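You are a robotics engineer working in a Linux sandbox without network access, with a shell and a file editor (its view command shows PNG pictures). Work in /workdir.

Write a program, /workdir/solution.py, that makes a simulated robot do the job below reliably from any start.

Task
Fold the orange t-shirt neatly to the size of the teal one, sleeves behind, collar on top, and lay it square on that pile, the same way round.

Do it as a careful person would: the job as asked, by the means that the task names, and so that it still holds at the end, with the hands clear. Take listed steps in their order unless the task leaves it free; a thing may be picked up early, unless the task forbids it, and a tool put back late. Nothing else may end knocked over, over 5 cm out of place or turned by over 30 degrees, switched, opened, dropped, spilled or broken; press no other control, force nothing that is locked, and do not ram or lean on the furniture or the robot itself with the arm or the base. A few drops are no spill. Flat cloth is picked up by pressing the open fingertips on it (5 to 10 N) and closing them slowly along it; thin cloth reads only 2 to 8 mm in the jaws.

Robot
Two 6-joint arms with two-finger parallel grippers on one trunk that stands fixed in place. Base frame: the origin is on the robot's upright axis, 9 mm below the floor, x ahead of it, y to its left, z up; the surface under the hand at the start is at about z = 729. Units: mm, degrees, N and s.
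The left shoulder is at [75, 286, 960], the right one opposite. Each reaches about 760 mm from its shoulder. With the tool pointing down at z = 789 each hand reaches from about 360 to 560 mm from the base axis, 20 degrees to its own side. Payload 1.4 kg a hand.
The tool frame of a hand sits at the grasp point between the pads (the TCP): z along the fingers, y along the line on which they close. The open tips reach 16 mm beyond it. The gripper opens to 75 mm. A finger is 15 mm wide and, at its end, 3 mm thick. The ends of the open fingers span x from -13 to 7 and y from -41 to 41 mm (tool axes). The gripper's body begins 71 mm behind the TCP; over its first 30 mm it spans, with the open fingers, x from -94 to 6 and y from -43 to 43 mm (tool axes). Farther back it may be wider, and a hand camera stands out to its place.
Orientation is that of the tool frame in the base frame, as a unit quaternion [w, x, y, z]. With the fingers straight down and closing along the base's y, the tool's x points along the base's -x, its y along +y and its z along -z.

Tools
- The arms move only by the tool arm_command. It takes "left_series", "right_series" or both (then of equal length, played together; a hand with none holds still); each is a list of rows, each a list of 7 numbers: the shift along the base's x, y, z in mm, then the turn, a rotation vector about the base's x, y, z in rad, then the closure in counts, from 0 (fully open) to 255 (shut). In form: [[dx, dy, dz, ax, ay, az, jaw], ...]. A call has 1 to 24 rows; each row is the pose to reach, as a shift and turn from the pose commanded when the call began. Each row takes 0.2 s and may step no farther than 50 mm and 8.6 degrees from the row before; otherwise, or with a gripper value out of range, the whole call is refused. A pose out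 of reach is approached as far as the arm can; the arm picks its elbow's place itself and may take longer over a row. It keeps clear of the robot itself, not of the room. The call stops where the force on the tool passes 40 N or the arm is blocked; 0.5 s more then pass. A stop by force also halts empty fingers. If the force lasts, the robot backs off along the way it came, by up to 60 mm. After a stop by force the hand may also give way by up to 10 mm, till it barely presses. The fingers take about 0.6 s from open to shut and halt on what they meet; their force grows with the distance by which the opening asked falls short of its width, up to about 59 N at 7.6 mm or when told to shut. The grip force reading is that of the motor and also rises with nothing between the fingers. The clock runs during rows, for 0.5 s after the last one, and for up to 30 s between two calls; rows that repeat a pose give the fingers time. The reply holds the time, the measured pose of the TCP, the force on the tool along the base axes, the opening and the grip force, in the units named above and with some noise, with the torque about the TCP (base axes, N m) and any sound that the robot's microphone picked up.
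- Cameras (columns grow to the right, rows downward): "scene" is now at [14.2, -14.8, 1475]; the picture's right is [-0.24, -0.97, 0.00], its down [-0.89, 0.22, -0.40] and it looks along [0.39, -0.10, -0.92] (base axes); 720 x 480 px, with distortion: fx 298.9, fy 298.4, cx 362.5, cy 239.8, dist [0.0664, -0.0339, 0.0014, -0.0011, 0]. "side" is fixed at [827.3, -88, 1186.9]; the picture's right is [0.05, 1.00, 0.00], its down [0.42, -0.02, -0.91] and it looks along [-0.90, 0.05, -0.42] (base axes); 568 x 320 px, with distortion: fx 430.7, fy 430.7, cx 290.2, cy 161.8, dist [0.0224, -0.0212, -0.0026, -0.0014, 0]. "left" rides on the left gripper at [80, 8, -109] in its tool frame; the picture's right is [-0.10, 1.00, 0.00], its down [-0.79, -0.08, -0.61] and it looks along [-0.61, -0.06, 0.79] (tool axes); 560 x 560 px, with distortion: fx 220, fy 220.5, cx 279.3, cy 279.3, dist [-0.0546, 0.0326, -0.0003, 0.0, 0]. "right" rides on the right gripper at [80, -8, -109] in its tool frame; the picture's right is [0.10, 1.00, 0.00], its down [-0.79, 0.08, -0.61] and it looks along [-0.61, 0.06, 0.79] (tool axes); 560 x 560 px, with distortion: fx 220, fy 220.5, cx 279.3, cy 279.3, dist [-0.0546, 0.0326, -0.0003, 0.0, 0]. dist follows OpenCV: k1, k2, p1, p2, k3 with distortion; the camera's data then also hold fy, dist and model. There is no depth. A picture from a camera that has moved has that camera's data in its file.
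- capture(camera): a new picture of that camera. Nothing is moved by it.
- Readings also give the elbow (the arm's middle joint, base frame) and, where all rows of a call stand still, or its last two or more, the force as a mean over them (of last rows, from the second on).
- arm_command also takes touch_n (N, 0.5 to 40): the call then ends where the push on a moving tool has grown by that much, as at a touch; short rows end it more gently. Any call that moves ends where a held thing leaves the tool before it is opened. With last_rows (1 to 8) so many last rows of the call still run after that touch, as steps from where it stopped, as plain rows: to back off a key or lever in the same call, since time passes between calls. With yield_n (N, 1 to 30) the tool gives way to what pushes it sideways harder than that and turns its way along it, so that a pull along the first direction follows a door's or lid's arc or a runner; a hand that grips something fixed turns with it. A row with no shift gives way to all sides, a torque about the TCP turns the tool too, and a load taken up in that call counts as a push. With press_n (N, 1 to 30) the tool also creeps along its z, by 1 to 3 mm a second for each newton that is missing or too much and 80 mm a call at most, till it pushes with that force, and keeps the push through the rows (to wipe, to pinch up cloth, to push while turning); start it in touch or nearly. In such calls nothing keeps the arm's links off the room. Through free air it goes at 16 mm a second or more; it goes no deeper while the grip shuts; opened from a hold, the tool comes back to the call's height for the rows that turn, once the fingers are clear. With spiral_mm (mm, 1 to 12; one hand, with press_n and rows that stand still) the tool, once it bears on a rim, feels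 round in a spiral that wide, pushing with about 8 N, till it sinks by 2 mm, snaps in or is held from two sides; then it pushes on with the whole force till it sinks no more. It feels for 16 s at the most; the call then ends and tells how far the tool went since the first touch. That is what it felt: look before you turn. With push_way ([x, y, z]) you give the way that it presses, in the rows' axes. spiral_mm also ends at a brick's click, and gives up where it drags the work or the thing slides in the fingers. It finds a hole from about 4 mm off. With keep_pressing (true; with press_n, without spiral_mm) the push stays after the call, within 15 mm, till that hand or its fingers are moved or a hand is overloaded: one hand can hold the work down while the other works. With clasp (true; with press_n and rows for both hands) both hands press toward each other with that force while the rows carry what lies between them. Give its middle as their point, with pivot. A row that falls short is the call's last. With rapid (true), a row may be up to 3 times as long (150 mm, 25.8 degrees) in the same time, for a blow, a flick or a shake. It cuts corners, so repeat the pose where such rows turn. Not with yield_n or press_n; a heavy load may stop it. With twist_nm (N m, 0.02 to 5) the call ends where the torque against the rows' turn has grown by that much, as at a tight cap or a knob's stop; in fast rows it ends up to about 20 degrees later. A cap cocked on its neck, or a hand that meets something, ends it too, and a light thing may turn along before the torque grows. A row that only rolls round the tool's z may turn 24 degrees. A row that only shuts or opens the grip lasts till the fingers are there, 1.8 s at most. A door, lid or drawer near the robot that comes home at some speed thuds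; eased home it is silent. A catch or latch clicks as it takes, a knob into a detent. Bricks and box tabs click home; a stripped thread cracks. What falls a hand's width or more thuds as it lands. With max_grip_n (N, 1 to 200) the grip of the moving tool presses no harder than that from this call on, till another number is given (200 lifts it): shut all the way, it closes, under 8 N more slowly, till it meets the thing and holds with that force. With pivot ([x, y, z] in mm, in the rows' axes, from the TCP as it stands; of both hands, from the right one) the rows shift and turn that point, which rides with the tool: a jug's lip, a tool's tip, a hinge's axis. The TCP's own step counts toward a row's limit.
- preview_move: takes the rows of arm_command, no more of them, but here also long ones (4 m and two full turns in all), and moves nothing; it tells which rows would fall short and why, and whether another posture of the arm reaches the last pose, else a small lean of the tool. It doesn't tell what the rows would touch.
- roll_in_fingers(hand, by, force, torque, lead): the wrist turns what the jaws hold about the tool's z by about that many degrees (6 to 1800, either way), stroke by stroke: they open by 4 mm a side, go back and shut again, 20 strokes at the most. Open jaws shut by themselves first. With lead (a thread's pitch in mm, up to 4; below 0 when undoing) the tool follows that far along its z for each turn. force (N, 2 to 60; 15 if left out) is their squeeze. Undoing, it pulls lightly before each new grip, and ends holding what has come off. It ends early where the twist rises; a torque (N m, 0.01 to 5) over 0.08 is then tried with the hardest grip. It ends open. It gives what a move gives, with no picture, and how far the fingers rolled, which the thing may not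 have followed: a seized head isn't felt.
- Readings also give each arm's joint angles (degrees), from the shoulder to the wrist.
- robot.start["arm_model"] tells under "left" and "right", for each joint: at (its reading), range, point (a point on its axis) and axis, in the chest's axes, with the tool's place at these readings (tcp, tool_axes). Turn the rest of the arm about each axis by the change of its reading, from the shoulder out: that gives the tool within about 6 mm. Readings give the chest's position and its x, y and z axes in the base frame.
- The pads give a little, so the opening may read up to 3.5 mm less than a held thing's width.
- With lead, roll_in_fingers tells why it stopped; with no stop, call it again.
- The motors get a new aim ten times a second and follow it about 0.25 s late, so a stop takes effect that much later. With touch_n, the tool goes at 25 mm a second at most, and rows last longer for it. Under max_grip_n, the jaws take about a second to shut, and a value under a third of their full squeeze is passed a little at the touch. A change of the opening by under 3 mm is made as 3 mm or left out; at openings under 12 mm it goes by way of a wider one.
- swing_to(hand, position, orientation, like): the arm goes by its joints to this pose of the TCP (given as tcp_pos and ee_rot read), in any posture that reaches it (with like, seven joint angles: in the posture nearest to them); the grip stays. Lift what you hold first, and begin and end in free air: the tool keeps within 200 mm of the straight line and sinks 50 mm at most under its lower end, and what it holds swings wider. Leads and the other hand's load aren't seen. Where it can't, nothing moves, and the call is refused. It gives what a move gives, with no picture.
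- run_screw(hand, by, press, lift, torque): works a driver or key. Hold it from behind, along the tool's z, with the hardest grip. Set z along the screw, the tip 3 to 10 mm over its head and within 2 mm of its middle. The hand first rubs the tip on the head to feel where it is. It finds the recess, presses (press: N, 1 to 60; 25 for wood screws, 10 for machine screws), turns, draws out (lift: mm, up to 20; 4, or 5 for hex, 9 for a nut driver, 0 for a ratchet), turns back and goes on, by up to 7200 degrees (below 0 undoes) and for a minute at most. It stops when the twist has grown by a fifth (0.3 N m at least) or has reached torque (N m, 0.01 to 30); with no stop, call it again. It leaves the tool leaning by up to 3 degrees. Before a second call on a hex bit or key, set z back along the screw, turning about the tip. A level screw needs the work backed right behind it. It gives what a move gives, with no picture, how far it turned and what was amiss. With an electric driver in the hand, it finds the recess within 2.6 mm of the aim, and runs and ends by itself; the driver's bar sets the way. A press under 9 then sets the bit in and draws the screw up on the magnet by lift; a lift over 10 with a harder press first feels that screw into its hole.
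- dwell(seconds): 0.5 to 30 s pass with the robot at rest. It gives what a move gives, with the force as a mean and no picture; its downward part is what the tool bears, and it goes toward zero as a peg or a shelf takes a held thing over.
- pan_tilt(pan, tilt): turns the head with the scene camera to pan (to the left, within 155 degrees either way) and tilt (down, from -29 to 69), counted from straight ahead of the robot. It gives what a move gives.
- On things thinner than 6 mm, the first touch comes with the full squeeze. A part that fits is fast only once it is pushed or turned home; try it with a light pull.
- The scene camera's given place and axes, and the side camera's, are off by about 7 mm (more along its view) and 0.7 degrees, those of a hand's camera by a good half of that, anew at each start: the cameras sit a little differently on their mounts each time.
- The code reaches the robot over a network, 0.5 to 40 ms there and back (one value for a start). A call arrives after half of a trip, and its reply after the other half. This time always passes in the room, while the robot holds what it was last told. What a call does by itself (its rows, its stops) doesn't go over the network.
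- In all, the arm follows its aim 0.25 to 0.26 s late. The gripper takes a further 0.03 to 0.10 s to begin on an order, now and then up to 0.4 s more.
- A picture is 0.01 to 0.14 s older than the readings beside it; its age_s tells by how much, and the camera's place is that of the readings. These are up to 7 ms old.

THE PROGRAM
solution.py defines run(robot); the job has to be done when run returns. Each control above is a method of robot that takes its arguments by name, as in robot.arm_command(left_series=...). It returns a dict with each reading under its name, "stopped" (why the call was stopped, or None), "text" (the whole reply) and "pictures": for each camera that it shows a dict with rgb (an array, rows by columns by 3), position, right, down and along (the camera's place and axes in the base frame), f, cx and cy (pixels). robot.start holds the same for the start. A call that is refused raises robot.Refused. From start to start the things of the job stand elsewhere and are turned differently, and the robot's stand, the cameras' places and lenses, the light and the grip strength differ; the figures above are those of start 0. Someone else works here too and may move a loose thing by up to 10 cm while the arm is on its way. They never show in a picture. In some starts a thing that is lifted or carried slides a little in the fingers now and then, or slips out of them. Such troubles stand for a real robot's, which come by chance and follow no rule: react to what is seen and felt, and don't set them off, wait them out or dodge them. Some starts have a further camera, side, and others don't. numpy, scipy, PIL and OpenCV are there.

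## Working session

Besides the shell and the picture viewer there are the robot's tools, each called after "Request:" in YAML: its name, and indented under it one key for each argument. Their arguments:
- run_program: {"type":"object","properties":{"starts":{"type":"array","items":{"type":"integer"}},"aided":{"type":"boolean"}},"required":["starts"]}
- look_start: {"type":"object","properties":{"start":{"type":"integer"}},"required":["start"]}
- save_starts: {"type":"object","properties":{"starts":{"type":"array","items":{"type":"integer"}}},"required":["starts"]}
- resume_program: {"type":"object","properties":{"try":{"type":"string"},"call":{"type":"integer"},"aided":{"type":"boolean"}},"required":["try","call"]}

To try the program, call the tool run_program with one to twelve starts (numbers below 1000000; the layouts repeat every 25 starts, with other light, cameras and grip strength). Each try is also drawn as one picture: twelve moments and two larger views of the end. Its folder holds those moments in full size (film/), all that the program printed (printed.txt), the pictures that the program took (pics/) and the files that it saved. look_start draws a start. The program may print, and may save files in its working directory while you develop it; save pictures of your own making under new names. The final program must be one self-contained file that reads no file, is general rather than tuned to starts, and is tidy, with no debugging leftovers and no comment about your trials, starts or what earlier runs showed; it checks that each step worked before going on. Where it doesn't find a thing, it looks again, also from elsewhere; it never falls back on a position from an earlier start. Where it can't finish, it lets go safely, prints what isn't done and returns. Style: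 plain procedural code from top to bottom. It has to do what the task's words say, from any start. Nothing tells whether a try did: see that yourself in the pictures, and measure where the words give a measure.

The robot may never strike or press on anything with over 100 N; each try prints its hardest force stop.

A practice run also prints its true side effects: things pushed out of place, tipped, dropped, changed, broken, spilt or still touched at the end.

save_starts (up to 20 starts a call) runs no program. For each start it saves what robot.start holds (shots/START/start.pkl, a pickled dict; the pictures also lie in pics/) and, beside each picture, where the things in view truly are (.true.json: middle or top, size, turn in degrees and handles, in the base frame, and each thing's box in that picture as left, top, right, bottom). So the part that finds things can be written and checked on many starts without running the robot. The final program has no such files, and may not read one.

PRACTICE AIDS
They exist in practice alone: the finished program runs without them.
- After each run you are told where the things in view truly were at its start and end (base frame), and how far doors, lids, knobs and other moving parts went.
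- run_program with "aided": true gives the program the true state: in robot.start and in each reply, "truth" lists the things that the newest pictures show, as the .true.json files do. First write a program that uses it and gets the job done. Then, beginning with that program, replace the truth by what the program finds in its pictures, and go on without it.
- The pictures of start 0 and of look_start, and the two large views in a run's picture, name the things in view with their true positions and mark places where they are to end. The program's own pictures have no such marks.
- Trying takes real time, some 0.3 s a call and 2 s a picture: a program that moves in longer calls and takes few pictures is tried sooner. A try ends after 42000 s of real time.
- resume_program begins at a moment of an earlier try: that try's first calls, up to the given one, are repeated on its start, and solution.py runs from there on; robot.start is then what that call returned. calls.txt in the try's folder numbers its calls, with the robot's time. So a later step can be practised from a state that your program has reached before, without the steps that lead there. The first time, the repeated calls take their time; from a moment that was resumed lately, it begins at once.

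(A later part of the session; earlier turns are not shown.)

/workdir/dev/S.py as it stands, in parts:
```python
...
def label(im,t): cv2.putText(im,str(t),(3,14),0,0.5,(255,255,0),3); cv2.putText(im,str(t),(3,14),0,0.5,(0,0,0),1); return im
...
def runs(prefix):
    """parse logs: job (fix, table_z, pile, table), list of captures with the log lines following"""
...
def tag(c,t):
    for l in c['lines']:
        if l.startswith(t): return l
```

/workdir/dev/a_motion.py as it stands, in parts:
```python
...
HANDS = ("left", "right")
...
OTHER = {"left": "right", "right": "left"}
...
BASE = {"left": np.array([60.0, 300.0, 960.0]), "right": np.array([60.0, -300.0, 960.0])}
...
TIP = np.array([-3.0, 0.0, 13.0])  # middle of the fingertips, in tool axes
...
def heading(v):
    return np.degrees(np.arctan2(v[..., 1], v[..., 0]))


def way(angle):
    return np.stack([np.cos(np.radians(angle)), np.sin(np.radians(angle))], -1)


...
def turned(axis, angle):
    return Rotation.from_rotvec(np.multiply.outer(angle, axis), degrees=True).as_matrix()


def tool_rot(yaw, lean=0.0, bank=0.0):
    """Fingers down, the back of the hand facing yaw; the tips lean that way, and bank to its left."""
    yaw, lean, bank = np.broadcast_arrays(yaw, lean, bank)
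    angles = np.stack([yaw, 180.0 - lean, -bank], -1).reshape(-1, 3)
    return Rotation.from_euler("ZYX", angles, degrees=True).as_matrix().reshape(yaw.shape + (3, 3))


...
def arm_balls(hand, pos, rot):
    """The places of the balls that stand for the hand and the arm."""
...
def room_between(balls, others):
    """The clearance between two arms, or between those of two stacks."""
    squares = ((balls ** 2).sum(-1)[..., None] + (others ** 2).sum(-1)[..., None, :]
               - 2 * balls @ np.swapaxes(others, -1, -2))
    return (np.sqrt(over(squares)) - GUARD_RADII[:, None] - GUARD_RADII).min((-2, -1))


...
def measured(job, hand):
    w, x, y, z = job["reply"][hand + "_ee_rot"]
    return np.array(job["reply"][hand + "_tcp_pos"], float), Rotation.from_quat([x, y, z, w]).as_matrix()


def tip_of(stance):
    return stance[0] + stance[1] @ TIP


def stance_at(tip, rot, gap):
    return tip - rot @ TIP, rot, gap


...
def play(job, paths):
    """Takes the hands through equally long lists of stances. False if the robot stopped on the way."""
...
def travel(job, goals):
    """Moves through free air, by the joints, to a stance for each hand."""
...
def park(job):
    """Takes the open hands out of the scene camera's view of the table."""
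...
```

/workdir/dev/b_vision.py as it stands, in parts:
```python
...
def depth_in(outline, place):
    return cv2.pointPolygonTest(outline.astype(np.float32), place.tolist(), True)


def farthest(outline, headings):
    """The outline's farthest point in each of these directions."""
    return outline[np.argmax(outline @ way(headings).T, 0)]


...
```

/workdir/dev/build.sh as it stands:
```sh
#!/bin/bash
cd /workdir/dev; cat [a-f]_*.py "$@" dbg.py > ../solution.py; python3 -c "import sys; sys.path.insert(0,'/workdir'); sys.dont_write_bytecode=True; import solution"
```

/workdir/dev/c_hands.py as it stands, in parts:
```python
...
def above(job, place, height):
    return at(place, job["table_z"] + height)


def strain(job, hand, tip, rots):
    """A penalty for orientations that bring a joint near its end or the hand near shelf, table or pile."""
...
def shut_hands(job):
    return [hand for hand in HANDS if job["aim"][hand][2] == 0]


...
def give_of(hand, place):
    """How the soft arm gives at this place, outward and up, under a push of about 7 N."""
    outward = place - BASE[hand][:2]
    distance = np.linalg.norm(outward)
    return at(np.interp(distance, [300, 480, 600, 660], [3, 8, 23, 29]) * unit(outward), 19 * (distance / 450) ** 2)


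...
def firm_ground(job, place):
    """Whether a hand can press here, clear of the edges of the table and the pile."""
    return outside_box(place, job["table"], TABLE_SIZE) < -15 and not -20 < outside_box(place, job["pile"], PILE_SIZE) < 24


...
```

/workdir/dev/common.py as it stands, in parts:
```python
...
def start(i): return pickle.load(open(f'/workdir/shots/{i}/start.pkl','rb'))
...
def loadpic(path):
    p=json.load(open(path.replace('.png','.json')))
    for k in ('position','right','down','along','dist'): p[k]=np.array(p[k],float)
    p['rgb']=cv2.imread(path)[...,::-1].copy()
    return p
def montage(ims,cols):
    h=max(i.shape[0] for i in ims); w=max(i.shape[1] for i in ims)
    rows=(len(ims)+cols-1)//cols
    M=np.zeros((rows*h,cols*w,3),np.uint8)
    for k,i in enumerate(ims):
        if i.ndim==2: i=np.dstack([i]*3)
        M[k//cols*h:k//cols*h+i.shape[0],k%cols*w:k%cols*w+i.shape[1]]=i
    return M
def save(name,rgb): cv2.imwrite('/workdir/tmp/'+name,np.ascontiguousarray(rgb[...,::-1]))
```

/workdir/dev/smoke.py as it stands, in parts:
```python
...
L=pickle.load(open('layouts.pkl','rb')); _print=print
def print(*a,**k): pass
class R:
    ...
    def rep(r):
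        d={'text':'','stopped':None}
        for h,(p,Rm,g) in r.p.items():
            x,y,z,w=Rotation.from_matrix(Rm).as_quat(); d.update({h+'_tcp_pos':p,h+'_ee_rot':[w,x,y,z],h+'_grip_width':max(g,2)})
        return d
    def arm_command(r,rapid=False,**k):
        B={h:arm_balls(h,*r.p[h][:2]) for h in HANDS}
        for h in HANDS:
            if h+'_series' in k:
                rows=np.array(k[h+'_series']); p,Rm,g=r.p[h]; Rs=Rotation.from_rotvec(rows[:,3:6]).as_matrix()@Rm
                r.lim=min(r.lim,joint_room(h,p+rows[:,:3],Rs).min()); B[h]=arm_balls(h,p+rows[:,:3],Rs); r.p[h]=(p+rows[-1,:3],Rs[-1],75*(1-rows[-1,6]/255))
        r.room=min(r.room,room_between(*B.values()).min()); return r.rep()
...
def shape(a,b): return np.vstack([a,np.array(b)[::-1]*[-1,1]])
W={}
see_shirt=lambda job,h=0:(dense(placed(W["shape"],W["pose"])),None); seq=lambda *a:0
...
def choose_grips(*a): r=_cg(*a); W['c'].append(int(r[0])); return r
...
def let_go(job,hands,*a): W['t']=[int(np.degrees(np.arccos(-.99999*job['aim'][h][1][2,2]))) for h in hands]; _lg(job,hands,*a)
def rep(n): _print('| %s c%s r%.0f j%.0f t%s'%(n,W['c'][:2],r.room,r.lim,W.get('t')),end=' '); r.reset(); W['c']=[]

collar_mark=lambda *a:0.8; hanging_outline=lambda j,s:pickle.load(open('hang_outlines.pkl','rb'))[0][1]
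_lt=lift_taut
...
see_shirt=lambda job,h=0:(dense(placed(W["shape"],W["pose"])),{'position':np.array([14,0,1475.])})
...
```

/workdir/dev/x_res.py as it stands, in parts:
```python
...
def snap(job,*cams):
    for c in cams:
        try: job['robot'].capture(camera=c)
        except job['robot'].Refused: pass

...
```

```bash
cd /workdir/dev; ls ../runs | tail -30 | tr '\n' ' '; echo; python3 sum.py 052; python3 steps.py 052 "" 4.6 0:7 7
```

```text
043_start21 044_start21 045_start101 045_start102 045_start105 045_start109 045_start112 045_start113 045_start114 045_start116 045_start117 045_start119 045_start122 045_start124 046_start122 047_start122 048_start122 049_start122 052_start302 052_start305 052_start308 052_start309 052_start310 052_start312 052_start313 052_start315 052_start316 052_start317 052_start319 052_start324 
302 t304.6 sp 410 HEM 290 (12 w103 m0.82) change_hands HEM 284 (34 w100 m0.76) S1@86 S2@103 H4@114 sl sl T@135 !body148 NEAT
305 t246.1 sp 412 HEM 307 !stopped in row 4 (left hand): 64 set_down low1 463 HEM 301 (110 w82 m0.29) (114 w64 m0.16) low2 291 low2 477 Not done: the t-shirt is not folded.
308 t257.3 sp 411 HEM 279 (29 w97 m0.81) S1@64 S2@81 H4@92 sl sl T@113 NEAT
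309 t284.0 sp 414 HEM 288 (21 w104 m0.78) change_hands PM72:18 HEM PM81:10 miss HEM 277 (13 w101 m0.72) S1@94 S2@111 H4@122 sl miss sl BAD:pile Not done: the t-shirt is not on the pile.
310 t242.5 sp 404 HEM 294 (110 w91 m0.14) (94 w59 m0.26) (93 w46 m0.12) (83 w65 m0.32) low2 413 HEM 270 (93 w98 m0.19) (70 w74 m0.26) (86 w85 m0.19) (70 w78 m0.27) Not done: the t-shirt is not folded.
312 t307.6 sp 450 !reach56 HEM 303 (33 w95 m0.79) change_hands PM71:30 PM73:11 HEM 281 (20 w102 m0.78) S1@87 S2@104 H4@115 sl sl T@136 UNNEAT BAD:pile Not done: the t-shirt does not lie neatly on the pile.
313 t277.1 sp 382 low1 miss low1 373 low1 322 low1 455 low2 392 HEM 281 (18 w104 m0.80) S1@132 miss miss !reach157 miss set_down Not done: the t-shirt is not folded.
315 t250.2 sp 395 HEM 272 (17 w104 m0.80) change_hands sp 481 low1 368 low1 475 low1 321 low1 !reach133 miss low1 !reach140 miss Not done: the t-shirt is not folded.
316 t279.1 sp 421 !reach56 HEM 271 (23 w103 m0.80) S1@68 S2@85 H4@96 sl sl sl T@122 PM128:48 PM129:4 !reach141 UNNEAT BAD:pile Not done: the t-shirt does not lie neatly on the pile.
317 t261.7 sp 265 low1 374 HEM 342 low2 365 sp 446 low2 miss HEM 327 (135 w90 m0.21) !stopped in row 5 (left hand): 139 set_down Not done: the t-shirt is not folded.
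319 t255.7 draw_nearer low1 282 low1 285 low1 352 low1 492 low1 453 HEM 299 (150 w-71 m0.55) (146 w-32 m0.42) Not done: the t-shirt is not folded.
324 t270.9 sp 410 HEM 267 (26 w95 m0.82) S1@68 S2@85 H4@96 sl miss miss miss BAD:half sp 415 Not done: the t-shirt is not folded.
```

View /workdir/tmp/m.png

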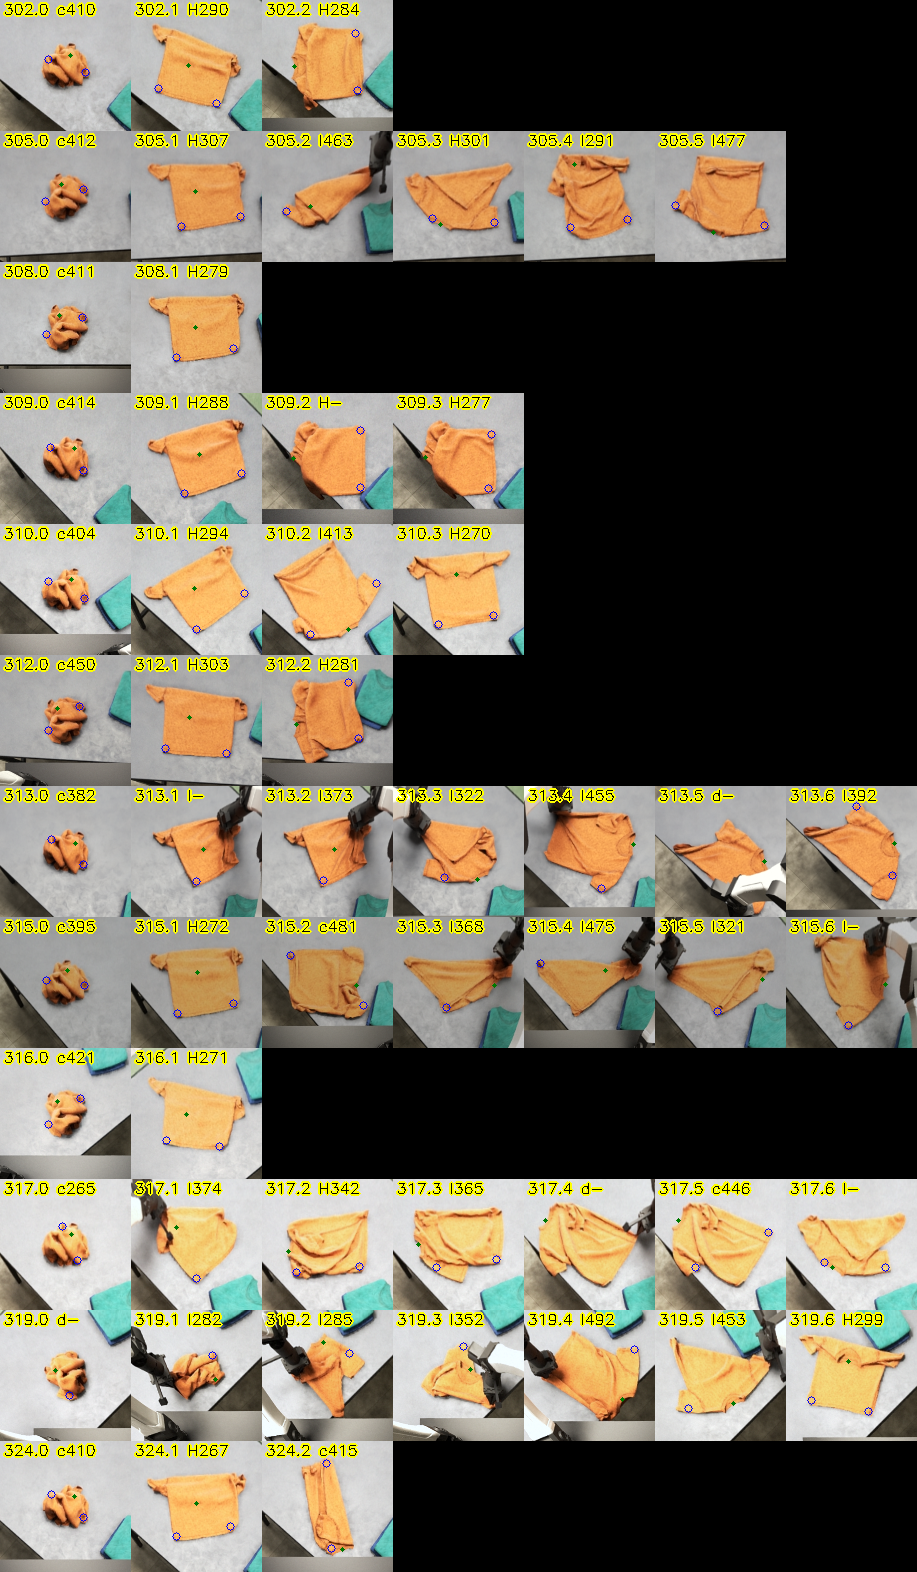

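```bash
cd /workdir/dev; grep -h '!!' ../runs/052_start{302,305,313,315,316,317}/log.txt | cut -c1-420; cat pl.py; cat lg.sh; grep -h "PLAN collar" ../runs/052_start{310,319,305}/log.txt | cut -c1-150
```

```text
#148 t294.0 arm_c n24 | r [ 273 -185  810] F[0 1 3] w74.8 !! right hand out of reach, approached as far as the arm can: row 3 (row 3: the arm would meet the robot's body; short by 4.0 mm and 0.0 degrees)
#64 t91.8 arm_c n6 | l [ 592  188 1216] F[-3  1 -3] w0.0 | r [ 583 -136 1202] F[ 0 -1  1] w2.7 !! stopped in row 4 (left hand): the held thing left the tool; the commanded pose is now the measured one
#157 t255.5 arm_c n5 | l [475 -92 751] F[ 1 -1  0] w40.0 !! left hand out of reach, approached as far as the arm can: row 2 (row 2: the arm can't take that pose from this posture; short by 8.0 mm and 1.0 degrees)
#133 t229.5 arm_c n3 | l [333 -61 883] F[-2  0  0] w32.2 !! left hand out of reach, approached as far as the arm can: row 1 (row 1: the arm would meet the other arm; short by 43.0 mm and 0.0 degrees)
#140 t239.2 arm_c n3 | l [337 -62 869] F[-1 -1  1] w38.2 !! left hand out of reach, approached as far as the arm can: row 1 (row 1: the arm would meet the other arm; short by 24.0 mm and 0.0 degrees)
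#56 t64.7 arm_c n1 | l [672 484 756] F[-5  0  2] w31.7 | r [558  88 760] F[ 3  2 -1] w32.2 !! right hand out of reach, approached as far as the arm can: row 1 (row 1: the arm is stretched; short by 0.0 mm and 3.0 degrees)
#141 t275.7 arm_c n13 | r [610 -90 872] F[-4 -3  3] w75.0 !! right hand out of reach, approached as far as the arm can: row 13 (row 13: the arm can't take that pose from this posture; short by 12.0 mm and 2.0 degrees)
#139 t239.4 arm_c n5 | l [ 229  127 1218] F[1 0 0] w0.0 | r [ 259 -218 1215] F[1 1 0] w2.9 !! stopped in row 5 (left hand): the held thing left the tool; the commanded pose is now the measured one
"""pl.py RUN names cols [starts] [size]: plan views of the PLAN/CLOSE/end pictures with these names"""
from S import *
names=sys.argv[2].split(','); cols=int(sys.argv[3]); N=int(sys.argv[5]) if len(sys.argv)>5 else 1500//cols; ims=[]
for r in sys.argv[1].split(','):
  for j in runs(r):
    if len(sys.argv)>4 and sys.argv[4] and j['n'] not in eval(sys.argv[4]): continue
    for c in j['caps']:
        for l in c['lines']:
            w=l.split()
            if len(w)>2 and w[0] in('PLAN','CLOSE','STEP') and w[1] in names:
                v=nums(l); H=150 if w[0]!='PLAN' or w[1] in('packet','top') else 250; z=v[3] if w[0]=='CLOSE' else 56 if w[1] in('end','top') else 10
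                im=plan(pic(j,c),v[:3],(H,H),2*H/N,j['table_z']+z)[:N,:N].copy(); q=lambda v:tuple((N/2+np.array(v)*N/2/H).astype(int).tolist())
                if H==150: cv2.rectangle(im,q((-92,-111)),q((92,111)),(0,0,255))
                if w[1] in('collar','neck'): cv2.circle(im,q((0,-100)),2,(0,0,255))
                ims.append(label(im,'%d '%j['n']+l[len(w[0])+1:l.index('[')].replace('collar ','')))
save('m.png',montage(ims[:48],cols))
#!/bin/bash
# lg.sh RUN START FROM TO
awk -v a=$3 -v b=$4 '/^#[0-9]/{n=substr($1,2)+0} n>=a&&n<=b' /workdir/runs/$1_start$2/log.txt | grep -v -E "capture|swing|MOVED folded blue" | sed -E 's/([0-9]{2})\.[0-9]+/\1/g; s/ +/ /g; s/out of reach, approached as far as the arm can//; s/arm_c //' | cut -c1-${5:-230}
PLAN collar 110 w91 m0.14 [347.07   2.66   5.41] [ -17.77 -112.25] [560.  20.  -5.] -1
PLAN collar 94 w59 m0.26 [ 545.95 -152.74 -174.5 ] [ 22.33 -46.41] [ 400. -140. -180.] -1
PLAN collar 93 w46 m0.12 [384.34  14.96  -0.78] [-12.97 -74.83] [560.  20.  -5.] -1
PLAN collar 83 w65 m0.32 [ 538.44 -151.55 -175.93] [ 18.65 -38.69] [ 400. -140. -180.] -1
PLAN collar 93 w98 m0.19 [363.53   7.06   6.31] [-10.4  -96.54] [560.  20.  -5.] -1
PLAN collar 70 w74 m0.26 [ 557.49 -161.98 -173.96] [ 32.5  -58.04] [ 400. -140. -180.] -1
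PLAN collar 86 w85 m0.19 [362.49   5.25   3.21] [-17.63 -96.5 ] [560.  20.  -5.] -1
PLAN collar 70 w78 m0.27 [ 562.82 -163.89 -175.91] [ 31.03 -63.08] [ 400. -140. -180.] -1
PLAN collar 150 w-71 m0.55 [325.95 -26.37  36.31] [ -23.26 -139.63] [540.  80.  10.] -1
PLAN collar 146 w-32 m0.42 [289.45  24.5   16.77] [   0.63 -157.07] [540.  80.  10.] -1
PLAN collar 110 w82 m0.29 [416.95  47.16 -14.99] [-18.71 -46.46] [560.  40.   0.] -1
PLAN collar 114 w64 m0.16 [550.33  20.17 178.02] [ 23.6  -75.64] [380.  60. 170.] 1
```

```bash
cd /workdir/dev; cat > raw.py <<'EOF'
"""raw.py RUN tag starts slice [scale] [cols]: raw scene pictures (cropped) at which the tag was printed"""
from S import *
sc=float(sys.argv[5]) if len(sys.argv)>5 else 1; ims=[]
for j in runs(sys.argv[1]):
    if sys.argv[3] and j['n'] not in eval(sys.argv[3]): continue
    for c in [c for c in j['caps'] if tag(c,sys.argv[2])][eval('np.s_[%s]'%sys.argv[4])]:
        ims.append(label(cv2.resize(loadpic(c['f'])['rgb'][100:360,200:520],None,fx=sc,fy=sc,interpolation=cv2.INTER_AREA),'%d #%d'%(j['n'],c['call'])))
save('m.png',montage(ims,int(sys.argv[6]) if len(sys.argv)>6 else 4))
EOF
python3 raw.py 052 "PLAN collar" "[310,319,308,312]" 0:6 0.9 4
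```

```text
(no output)
```

View /workdir/tmp/m.png

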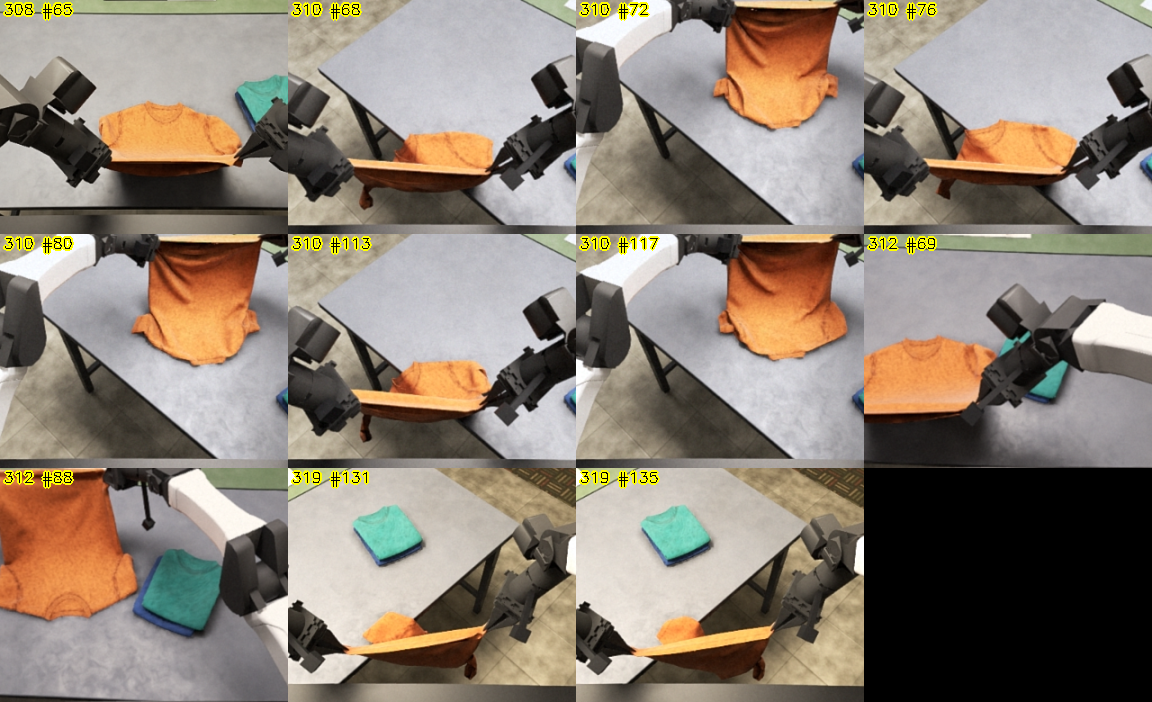

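```bash
cd /workdir/dev; cat ms.py; python3 ms.py 052 | cut -c1-250; ./lg.sh 052 305 55 66; ./lg.sh 052 309 126 153 200
```

```text
"""ms.py RUNS: each pinch that missed, and the next"""
from S import *
for r in sys.argv[1].split(','):
  for j in runs(r):
    L=open(j['dir']+'/log.txt').read().split('\n'); st=''; prev=False
    for i,l in enumerate(L):
        if l.startswith('>> fold') or l=='STEP': st=l[-9:]
        if l.startswith('<< pinch'):
            bad=l.endswith('False')
            if bad or prev:
                k=max(k for k in range(i) if re.search(r'arm_c n1 .* w\d\.\d',L[k])) 
                f=lambda s:' '.join('%s z%.0f F%.0f w%s'%(x.split()[0],nums(x)[2]-j['table_z']-13,nums(x)[5],x.split(' w')[1].split()[0]) for x in s.split('!!')[0].split('|')[1:])
                print(j['n'],st,L[k].split()[0],f(L[k]),re.sub(r'\. *|  +',' ',l[8:]))
            prev=bad
309 STEP #81 l z1 F6 w1.8 r z5 F10 w0.0  r [288 -58 ] yaw-225 lean0 l [548 -58 ] yaw-65 lean30 False
309 STEP #89 l z2 F8 w2.1 r z6 F8 w4.4  r [280 -42 ] yaw-45 lean0 l [530 -52 ] yaw-65 lean25 True
309 d_in_half #132 l z2 F4 w0.0 r z10 F15 w2.1  l [276 119 ] yaw65 lean-30 r [229 8 ] yaw75 lean20 False
309 d_in_half #140 l z2 F4 w1.8 r z10 F15 w2.9  l [274 117 ] yaw70 lean-30 r [231 5 ] yaw75 lean20 True
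313 STEP #58 l z9 F9 w0.0  l [ 396 -136 ] yaw-70 lean15 False
313 STEP #66 l z9 F9 w3.2  l [ 396 -117 ] yaw-80 lean15 True
313 irst_side #142 l z2 F6 w0.0  l [504 -85 ] yaw10 lean35 False
313 irst_side #150 l z3 F8 w0.0  l [496 -88 ] yaw5 lean30 False
313 irst_side #158 l z20 F1 w0.0  l [482 -90 ] yaw0 lean25 False
315 STEP #124 l z466 F2 w2.2 r z473 F6 w3.5  l [330 -66 ] yaw-95 lean5 False
315 STEP #124 l z466 F2 w2.2 r z473 F6 w3.5  l [334 -66 ] yaw-95 lean10 False
317 STEP #123 l z4 F7 w0.0 r z4 F7 w2.3  l [533 159 ] yaw40 lean0 r [ 507 -125 ] yaw-230 lean0 False
317 STEP #131 l z3 F7 w1.7 r z4 F8 w3.5  l [526 156 ] yaw40 lean0 r [ 506 -126 ] yaw-230 lean0 True
324 d_in_half #106 l z11 F11 w0.0 r z7 F6 w2.2  l [238 -33 ] yaw-75 lean25 r [ 261 -151 ] yaw-65 lean-25 False
324 d_in_half #114 l z10 F11 w0.0 r z7 F6 w3.1  l [246 -26 ] yaw-75 lean25 r [ 262 -145 ] yaw-70 lean-25 False
324 d_in_half #122 l z9 F13 w0.0 r z6 F5 w3.5  l [251 -26 ] yaw-75 lean25 r [ 264 -146 ] yaw-70 lean-25 False
324 STEP #130 l z10 F16 w4.0 r z5 F10 w3.1  l [230 -72 ] yaw-95 lean15 r [621 -49 ] yaw60 lean35 True
#55 t75 n10 | l [185 540 996] F[ 0 -1 -3] w32 | r [ 188 -544 995] F[ 2 -3 2] w32
<< fold_and_stack the t-shirt is not folded
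STEP
<< lower_grips HEM
#57 t80 n10 | l [369 102 861] F[-2 1 -1] w32 | r [ 415 -174 861] F[-6 -2 -1] w32
#58 t81 n3 | l [373 97 754] F[0 0 3] w32 | r [ 419 -172 753] F[-4 0 3] w32
#59 t83 n5 | l [373 98 729] F[ 0 -1 8] w32 | r [ 418 -172 730] F[4 0 9] w32
#60 t84 n1 | l [376 98 729] F[-1 0 8] w1.5 | r [ 418 -171 730] F[1 0 9] w2.7
<< pinch l [370. 98.] yaw-125 lean0 r [ 418. -176.] yaw-35 lean0 True
#61 t88 n11 | l [ 453 138 1221] F[ 1 -1 2] w1.5 | r [ 449 -135 1209] F[6 1 6] w2.7
#62 t88 n1 | l [ 456 153 1215] F[ 4 -3 5] w1.5 | r [ 448 -150 1211] F[4 2 4] w2.7
#63 t89 n1 | l [ 454 163 1217] F[ 1 -5 2] w1.5 | r [ 446 -162 1212] F[5 5 6] w2.7
<< lift_taut 307
#64 t91 n6 | l [ 592 188 1216] F[-3 1 -3] w0.0 | r [ 583 -136 1202] F[ 0 -1 1] w2.7 !! stopped in row 4 (left hand): the held thing left the tool; the commanded pose is now the measured one
>> set_down
#65 t92 n1 | l [ 590 188 1222] F[-4 0 -3] w32
#66 t94 n4 | l [ 566 194 1265] F[-2 1 -5] w32
#126 t222 n15 | l [300 21 858] F[ 3 -1 -1] w74 | r [542 -50 868] F[2 1 2] w74
#127 t225 n10 | l [189 541 994] F[2 2 0] w74 | r [ 187 -539 992] F[-1 1 -1] w74
PLAN strip 186 453 [418 -6.93 157] [173 182 182. 179 179 177 174 171 166]
#129 t228 n11 | l [280 123 872] F[0 1 0] w34 | r [228 2 870] F[1 0 1] w33
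#130 t230 n3 | l [282 122 760] F[0 1 2] w34 | r [228 4 760] F[0 0 3] w33
#131 t231 n5 | l [280 120 737] F[-1 0 6] w34 | r [232 11 744] F[-2 -1 14] w33
#132 t232 n1 | l [279 120 736] F[-1 0 4] w0.0 | r [239 13 744] F[-1 -2 15] w2.1
#133 t233 n1 | l [266 125 734] F[-2 3 4] w31 | r [236 15 744] F[-2 -2 12] w32
#134 t235 n6 | l [288 138 901] F[-1 -1 -2] w32 | r [286 -14 894] F[-1 -1 -2] w32
#135 t238 n10 | l [187 537 992] F[ 1 0 -2] w32 | r [ 188 -537 993] F[ 2 -3 0] w32
<< pinch l [276. 119.] yaw65 lean-30 r [229. 8.] yaw75 lean20 False
PLAN strip 187 447 [414 -3.35 158] [179 183 183 182 182 181 177 172 167]
#137 t241 n11 | l [278 120 870] F[1 2 0] w38 | r [231 1 871] F[ 0 -1 1] w38
#138 t242 n3 | l [280 120 760] F[-1 -1 3] w38 | r [230 2 760] F[0 1 2] w38
#139 t244 n5 | l [276 119 735] F[0 0 5] w38 | r [229 0 743] F[-2 -2 22] w38
#140 t249 n1 | l [278 118 736] F[0 1 4] w1.8 | r [241 10 744] F[-2 -2 15] w2.9
<< pinch l [274. 117.] yaw70 lean-30 r [231. 5.] yaw75 lean20 True
#141 t255 n21 | l [639 -23 765] F[1 0 0] w1.6 | r [ 595 -147 765] F[-12 -3 2] w2.6
#142 t256 n1 | l [639 -24 765] F[-4 2 2] w19 | r [ 598 -146 766] F[2 0 0] w19
#143 t258 n6 | l [678 -39 779] F[ 6 -2 -3] w19 | r [ 634 -164 783] F[-8 -1 -1] w19
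#144 t259 n1 | l [678 -39 779] F[ 6 -3 -3] w19 | r [ 635 -164 784] F[-2 1 -2] w19
#145 t261 n4 | l [657 -24 891] F[-2 0 -2] w19 | r [ 626 -175 895] F[-7 -1 -1] w19
#146 t263 n12 | l [191 540 995] F[1 5 3] w19 | r [ 190 -540 997] F[ 2 -4 2] w19
PLAN draw [(112, ('right', -1, -58)), (203, ('right', -1, -45)), (317, ('right', 1, -25))]
PLAN packet 196 221 4 [567 -57 331] [549 -25 12] ('right', -1, -58)
>> slide
#148 t267 n12 | r [537 -40 871] F[6 5 1] w74
#149 t274 n24 | r [ 555 -256 747] F[5 1 2] w74
#150 t279 n24 | r [ 332 -473 745] F[ 4 -1 4] w74
#151 t282 n14 | r [ 214 -474 859] F[ 0 0 -2] w74
#152 t284 n3 | l [190 540 995] F[2 2 1] w19 | r [ 186 -538 994] F[ 1 -2 1] w74
PLAN draw [(111, ('right', -1, -58)), (202, ('right', -1, -45)), (317, ('right', 1, -25))]
PLAN packet 188 204 26 [ 243 -475 320] [20 -1.03 0.68] ('right', -1, -58)
<< fold_and_stack the t-shirt is not on the pile
Not done: the t-shirt is not on the pile.
```

```bash
cd /workdir/dev; cat ws.py; python3 ws.py 052 | cut -c1-260
```

```text
"""ws.py RUNS: grip widths by stage and hand"""
from S import *
import collections
for r in sys.argv[1].split(','):
  W=collections.defaultdict(list)
  for j in runs(r):
    L=open(j['dir']+'/log.txt').read().split('\n'); st=''
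    for i,l in enumerate(L):
        if l.startswith(('>> fold','>> draw_onto')) or l=='STEP' or l in('>> take_by_hem','<< hem_grips True'): st=l[-12:]
        if l.startswith('<< pinch'):
            k=max(k for k in range(i) if re.search(r'arm_c n1 .* w\d\.\d',L[k])) 
            for x in L[k].split('!!')[0].split('|')[1:]: W[st,x.split()[0]].append(float(x.split(' w')[1].split()[0]))
  for k in sorted(W): print(r,*k,*sorted(W[k])[:12])
052 STEP l 0.0 0.0 1.5 1.6 1.6 1.7 1.8 1.8 1.8 1.9 1.9 2.0
052 STEP r 0.0 2.2 2.3 2.3 2.3 2.3 2.4 2.6 2.7 2.8 2.8 3.0
052 _second_side l 2.1 2.4 2.9 3.0 3.2 3.5
052 _second_side r 1.9 2.0 2.4 2.6 2.6 4.1
052 aw_onto_pile l 4.9 8.2
052 aw_onto_pile r 7.9 7.9
052 d_first_side l 0.0 0.0 0.0 1.8 2.6 3.7 4.0
052 d_first_side r 3.7 3.8
052 fold_in_half l 0.0 0.0 0.0 0.0 1.6 1.8 1.8 2.2 2.2
052 fold_in_half r 2.1 2.2 2.6 2.8 2.9 3.1 3.5 5.9 6.0
```

```bash
cd /workdir/dev; grep -h "PLAN top\|PLAN short\|PLAN strip\|PLAN S1" ../runs/052_start{302,308,312,316}/log.txt | sed -E 's/([0-9]{2})\.[0-9]+/\1/g; s/ +/ /g' | cut -c1-120; python3 pl.py 052 packet,top,T 6 "[302,308,309,312,316]" 240; ./lg.sh 052 316 121 134 170
```

```text
PLAN S1 20 [572 122 78] [91 86 82 74] [ 150 -406]
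PLAN strip 184 429 [629 107 79] [180 180 178 174 169 165 158 157 150]
PLAN strip 179 439 [426 30 165] [173 175 173 169 166 165 159 154 148]
PLAN short [-5.27 -3.21]
PLAN top 181 216 5 [ 359 -205 -43] [-8.96 -2.09 0.32]
PLAN S1 10 [ 436 -4.49 -110] [91 89 88 86] [ 150 -433]
PLAN strip 195 433 [ 372 24 -108] [189 194 190 189 189 183 179 175 172 ]
PLAN strip 192 438 [ 451 -121 -152] [186 191 188 185 180 174 170 168 168]
PLAN short [-1.96 -1.74]
PLAN top 212 219 4 [ 493 -380 15] [ -4.53 -10 2.8 ]
PLAN S1 19 [519 271 74] [89 85 79 72] [ 150 -416]
PLAN strip 181 428 [570 247 71] [175 180 175 172 166 158 156 149 142]
PLAN strip 181 441 [448 220 152] [175 178 176 173 168 160 156 150 145]
PLAN short [-4.1 -3.78]
PLAN top 177 220 4 [ 479 -111 -24] [ 11 -21 14]
PLAN S1 19 [429 183 83] [81 74 68 67] [-150 -430]
PLAN strip 177 433 [376 179 85] [175 171 166 159 158 159 152 146 134]
PLAN strip 177 444 [416 284 149] [174 166 162 160 159 156 151 144 136]
PLAN short [-6.74 -9.79]
PLAN top 162 219 5 [684 -25 20] [ 0.54 -4.14 -8.59]
#121 t226 n7 | l [694 222 864] F[12 -3 0] w75
#122 t229 n10 | l [190 541 999] F[2 0 0] w75 | r [ 184 -535 998] F[ 0 -2 1] w20
PLAN draw [(336, ('left', 1, -45)), (482, ('left', 1, -25)), (691, ('left', 1, 0))]
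PLAN packet 163 217 4 [729 230 376] [-2.73 0.65 -3.36] ('left', 1, -45)
>> draw_onto_pile
#124 t232 n10 | l [685 150 872] F[-12 3 0] w56
#125 t233 n3 | l [692 157 761] F[-10 2 2] w56
#126 t235 n5 | l [695 156 747] F[ 5 -2 8] w55
#127 t236 n1 | l [698 161 748] F[2 0 6] w8.2
<< pinch l [705. 157.] yaw-0 lean44 True
#128 t242 n24 | l [679 82 835] F[-11 6 0] w7.7
PILE MOVED folded teal t-shirt [687, -27, 756] [686, -75, 756] -70 -73
#129 t247 n23 | l [656 -85 804] F[-3 5 2] w7.7
PLAN short [-6.74 -9.79]
PILE MOVED folded teal t-shirt [686, -75, 756] [687, -79, 756] -73 -73
#130 t249 n3 | l [657 -91 800] F[-8 9 5] w7.5
#131 t250 n1 | l [ 653 -101 801] F[-3 4 3] w49
#132 t252 n5 | l [616 -92 882] F[-3 3 -2] w49
#133 t254 n12 | l [191 541 995] F[3 2 1] w49 | r [ 184 -535 998] F[ 2 -2 0] w20
>> pat_down
#134 t257 n11 | r [615 -93 876] F[-11 -3 -2] w75
```

View /workdir/tmp/m.png

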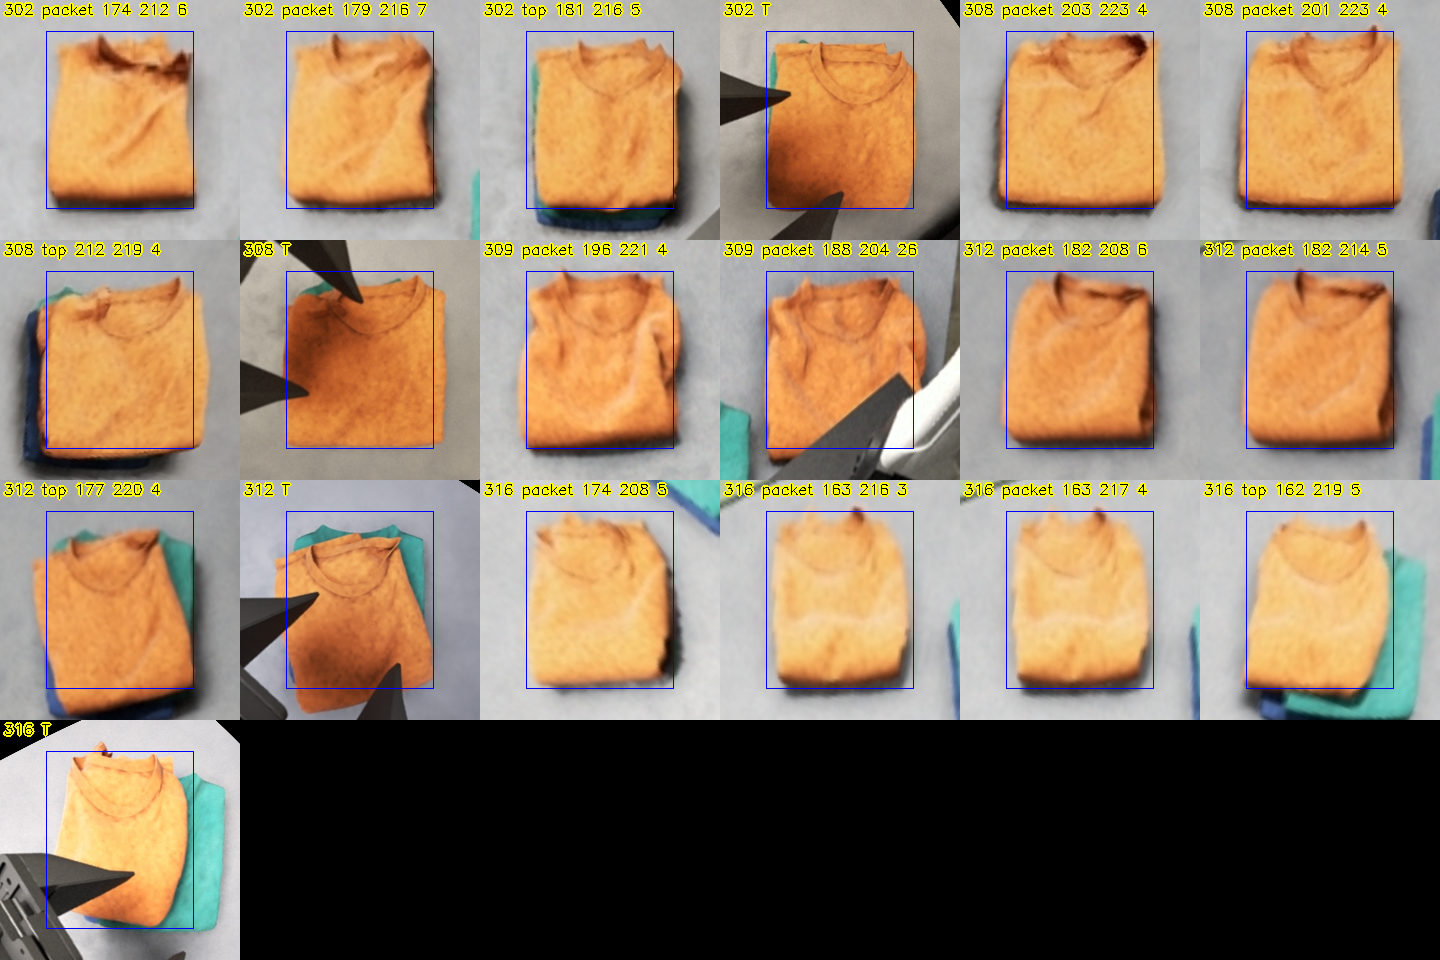

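```bash
cd /workdir/dev; ./lg.sh 052 312 135 146 170; ./lg.sh 052 302 134 143 170; ls ../runs/052_start312; head -c 600 ../runs/052_start312/calls.txt; grep "^14[0-2]" ../runs/052_start312/calls.txt | cut -c1-300
```

```text
#135 t256 n7 | l [662 56 862] F[ 8 -4 0] w75
#136 t259 n10 | l [189 542 996] F[2 3 2] w75 | r [ 188 -540 994] F[ 1 -2 1] w19
PLAN draw [(98, ('left', 1, -45)), (139, ('right', 1, -45)), (186, ('left', 1, -25))]
PLAN packet 182 214 5 [705 50 338] [13 6.71 3.58] ('left', 1, -45)
>> draw_onto_pile
#138 t262 n12 | l [622 -1 873] F[-4 0 0] w56
#139 t264 n3 | l [628 -3 770] F[ 3 -3 2] w56
#140 t265 n5 | l [627 -2 747] F[-1 0 12] w55
#141 t267 n1 | l [634 1 748] F[-2 0 6] w4.9
<< pinch l [637. -1.] yaw-35 lean40 True
#142 t273 n24 | l [554 -41 834] F[ 7 -4 -1] w4.8
#143 t278 n23 | l [ 406 -146 806] F[ 3 -1 1] w4.8
PLAN short [-4.1 -3.78]
#144 t279 n2 | l [ 406 -148 799] F[-2 3 3] w4.8
#145 t280 n1 | l [ 406 -149 799] F[0 2 1] w50
#146 t281 n4 | l [ 382 -137 898] F[ 0 1 -1] w50
#134 t262 n5 | r [ 606 -127 860] F[ 3 2 -2] w74
#135 t265 n10 | l [187 538 996] F[1 1 0] w20 | r [ 192 -543 996] F[ 3 -4 3] w74
PLAN draw [(8, ('right', 1, -58)), (55, ('right', 1, -45)), (87, ('left', 1, -45))]
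PLAN packet 179 216 7 [ 641 -141. 319] [11 -3.46 2.38] ('right', 1, -58)
>> draw_onto_pile
#137 t268 n10 | r [ 551 -161 882] F[-9 -3 -2] w55
#138 t269 n3 | r [ 555 -159 779] F[-1 0 2] w55
#139 t271 n5 | r [ 553 -160 750] F[ 2 2 11] w55
#140 t272 n1 | r [ 565 -155 752] F[-2 0 6] w7.9
<< pinch r [ 550. -157.] yaw-235 lean-0 True
#141 t278 n24 | r [ 435 -186 850] F[ 7 1 -1] w7.6
#142 t283 n21 | r [ 277 -217 807] F[ 5 2 -1] w7.7
PLAN short [-5.27 -3.21]
#143 t284 n2 | r [ 277 -216 800] F[0 0 3] w7.7
calls.txt
film
film.png
log.txt
pics
printed.txt
solution.py
1 2.8 s arm_command
2 4.1 s pan_tilt
3 4.1 s capture
4 5.1 s capture
5 7.4 s arm_command
6 9.3 s arm_command
7 10.2 s arm_command
8 11.1 s arm_command
9 12.3 s arm_command
10 14.1 s arm_command
11 16.1 s arm_command
12 18.1 s arm_command
13 18.1 s capture
14 19.2 s arm_command
15 19.2 s capture
16 20.2 s arm_command
17 22.1 s arm_command
18 22.1 s capture
19 23.2 s arm_command
20 23.2 s capture
21 24.2 s arm_command
22 26.3 s arm_command
23 26.3 s capture
24 27.4 s arm_command
25 27.4 s capture
26 28.4 s arm_command
27 29.6 s arm_command
28 29.6 s capture
29 30.8 s arm_command
30 30.8 s captur140 265.6 s arm_command
141 267.4 s arm_command
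142 273.4 s arm_command
```

```bash
cd /workdir/dev; cat > x_p.py <<'EOF'

def run(robot):
    job = {"robot": robot, "reply": robot.start, "adrift": set(), "camera_fix": np.zeros(6), "head": None,
           "table_z": 729.0, "pile": None, "down": None, "keepers": [], "plans": {}, "misses": 0}
    job["aim"] = {hand: (*measured(job, hand), 75) for hand in HANDS}
    rng=np.random.default_rng(int(robot.start['pictures']['scene']['rgb'].sum()))
    park(job); survey(job); take_by_hem(job)
    if shut_hands(job): let_go(job,shut_hands(job))
    down=job['down']
    if down is None: return
    for rnd in range(4):
        o,_=see_shirt(job); print('STEP')
        ends=farthest(o,[down-35,down+35]); ends=ends[np.argsort(-ends[:,1])]
        ks=[np.argmin(np.linalg.norm(o-e,axis=1)) for e in ends]; n=len(o)
        sgn=1 if (ks[1]-ks[0])%n<n/2 else -1
        for off in np.array((-60,-38,0,20,40))+(rnd%2)*np.array((10,10,0,10,-110)):
            mode=rng.choice(['fast','slow','soft']); T={}; spots={}
            for hand,k,s in zip(HANDS,ks,(sgn,-sgn)):
                k=(k+s*off)%n; inw=heading(o[(k+12)%n]-o[k-12])+90
                if depth_in(o,o[k]+10*way(inw))<0: inw+=180
                t=T[hand]=dict(off=off,inset=rng.choice([13,20,28]),gap=rng.choice([24,34,48]),along=rng.choice([0,1]),force=rng.choice([.6,1,1.6]),tilt=rng.choice([-6,0,6]),lean=rng.choice([0,30]))
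                spots[hand]=(o[k]+(t['inset']+(6 if off==0 else 0))*way(inw),inw+90*t['along']); t['inw']=inw
            cost,grips=choose_grips(job,spots,2.0)
            if cost>200 or not all(firm_ground(job,p) for p,_ in spots.values()): continue
            for hand,(p,R) in list(grips.items()):
                t=T[hand]; yaw=heading(R[:,1])-90; lean=np.degrees(np.arcsin(-R[2,0]))
                if t['lean'] and abs(lean)<25:
                    R2=tool_rot(yaw,30*np.sign(way(yaw)@(p-BASE[hand][:2]))); tip=above(job,p,0); q,Q=grips[OTHER[hand]]
                    if strain(job,hand,tip,R2)<1 and room_between(arm_balls(hand,tip-R2@TIP,R2),arm_balls(OTHER[hand],above(job,q,0)-Q@TIP,Q))>40: R=R2
                t['lean']=round(np.degrees(np.arcsin(-R[2,0]))); R=R@turned([1,0,0],t['tilt']); grips[hand]=(p,R)
                t['innerlow']=round(float(-np.degrees(R[2,1])*(R[:2,1]@way(t['inw']))),1); t['r']=round(np.linalg.norm(p-BASE[hand][:2]))
            if not travel(job,{h:stance_at(above(job,p,70),R,T[h]['gap']) for h,(p,R) in grips.items()}): park(job); continue
            ok=play(job,{h:[stance_at(above(job,p,z)-push*T[h]['force']*give_of(h,p),R,T[h]['gap']) for z,push in((45,0),(26,0),(16,0),(9,0),(3,0),(3,.5),(3,1))] for h,(p,R) in grips.items()})
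            F={h:job['reply'][h+'_wrist_force'][2] for h in HANDS}
            if ok:
                if mode=='soft':
                    job['reply']=robot.arm_command(left_series=[[0]*6+[255]],right_series=[[0]*6+[255]],max_grip_n=20)
                else: play(job,{h:[(*job['aim'][h][:2],g) for g in ([0] if mode=='fast' else list(np.linspace(T[h]['gap'],12.5,4)[1:])+[0])] for h in HANDS})
                for h in HANDS: print('TRIAL',dict({k:float(v) for k,v in T[h].items()},hand=h,mode=str(mode),F=F[h],z=round(float(tip_of(measured(job,h))[2]-job['table_z']),1),w=job['reply'][h+'_grip_width'],rnd=rnd))
                for h in HANDS:
                    if job['reply'][h+'_grip_width']<.6 and rng.random()<.4: snap(job,h); print('SEQ miss',h)
                if mode=='soft': robot.arm_command(left_series=[[0]*6+[150]],right_series=[[0]*6+[150]],max_grip_n=200)
            play(job,{h:[(*job['aim'][h][:2],T[h]['gap'])]*2+[stance_at(above(job,p,z),R,T[h]['gap']) for z in (10,40,75)] for h,(p,R) in grips.items()})
        let_go(job,HANDS)
        if job['reply']['clock']>230: break
EOF
./build.sh x_res.py x_p.py; cat > /tmp/sm2.py <<'EOF'
s=open('smoke.py').read(); exec(s[:s.index('collar_mark=lambda')]); exec(open('x_p.py').read())
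r=R(); _rep=r.rep
r.rep=lambda:dict(_rep(),left_wrist_force=[0,0,1],right_wrist_force=[0,0,1],clock=300,pictures={'scene':{'rgb':np.ones(3)}}); r.start=r.rep()
def survey(job): job.update(L[0])
def take_by_hem(job): job['down']=180
W.update(c=[],n=0,shape=shape(FULL,FULL),pose=np.array([800,0,0.])); print=_print; run(r); print(r.room,r.lim)
EOF
python3 /tmp/sm2.py | tail -3
```

```text
Traceback (most recent call last):
  File "/tmp/sm2.py", line 1, in <module>
    s=open('smoke.py').read(); exec(s[:s.index('collar_mark=lambda')]); exec(open('x_p.py').read())
                               ~~~~^^^^^^^^^^^^^^^^^^^^^^^^^^^^^^^^^^^
  File "<string>", line 2, in <module>
  File "<string>", line 2, in <module>
ModuleNotFoundError: No module named 'common'
```

```bash
cd /workdir/dev; PYTHONPATH=. python3 /tmp/sm2.py | tail -3
```

```text
Traceback (most recent call last):
  File "/tmp/sm2.py", line 1, in <module>
    s=open('smoke.py').read(); exec(s[:s.index('collar_mark=lambda')]); exec(open('x_p.py').read())
                               ~~~~^^^^^^^^^^^^^^^^^^^^^^^^^^^^^^^^^^^
  File "<string>", line 2, in <module>
  File "<string>", line 2, in <module>
  File "/workdir/dev/common.py", line 1, in <module>
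    import cv2, numpy as np, json, pickle
ModuleNotFoundError: No module named 'cv2'
```

```bash
cd /workdir/dev; cp /tmp/sm2.py sm2.py; python3 sm2.py | tail -3
```

```text
TRIAL {'off': 40.0, 'inset': 20.0, 'gap': 24.0, 'along': 1.0, 'force': 1.0, 'tilt': -6.0, 'lean': -10.0, 'inw': 0.0, 'innerlow': -0.1, 'r': 403.0, 'hand': 'left', 'mode': 'fast', 'F': 1, 'z': -12.2, 'w': 2, 'rnd': 0}
TRIAL {'off': 40.0, 'inset': 28.0, 'gap': 34.0, 'along': 0.0, 'force': 0.6, 'tilt': -6.0, 'lean': 25.0, 'inw': 0.0, 'innerlow': 5.4, 'r': 410.0, 'hand': 'right', 'mode': 'fast', 'F': 1, 'z': -6.4, 'w': 2, 'rnd': 0}
2.0185892899348232 7.760228860209892
```

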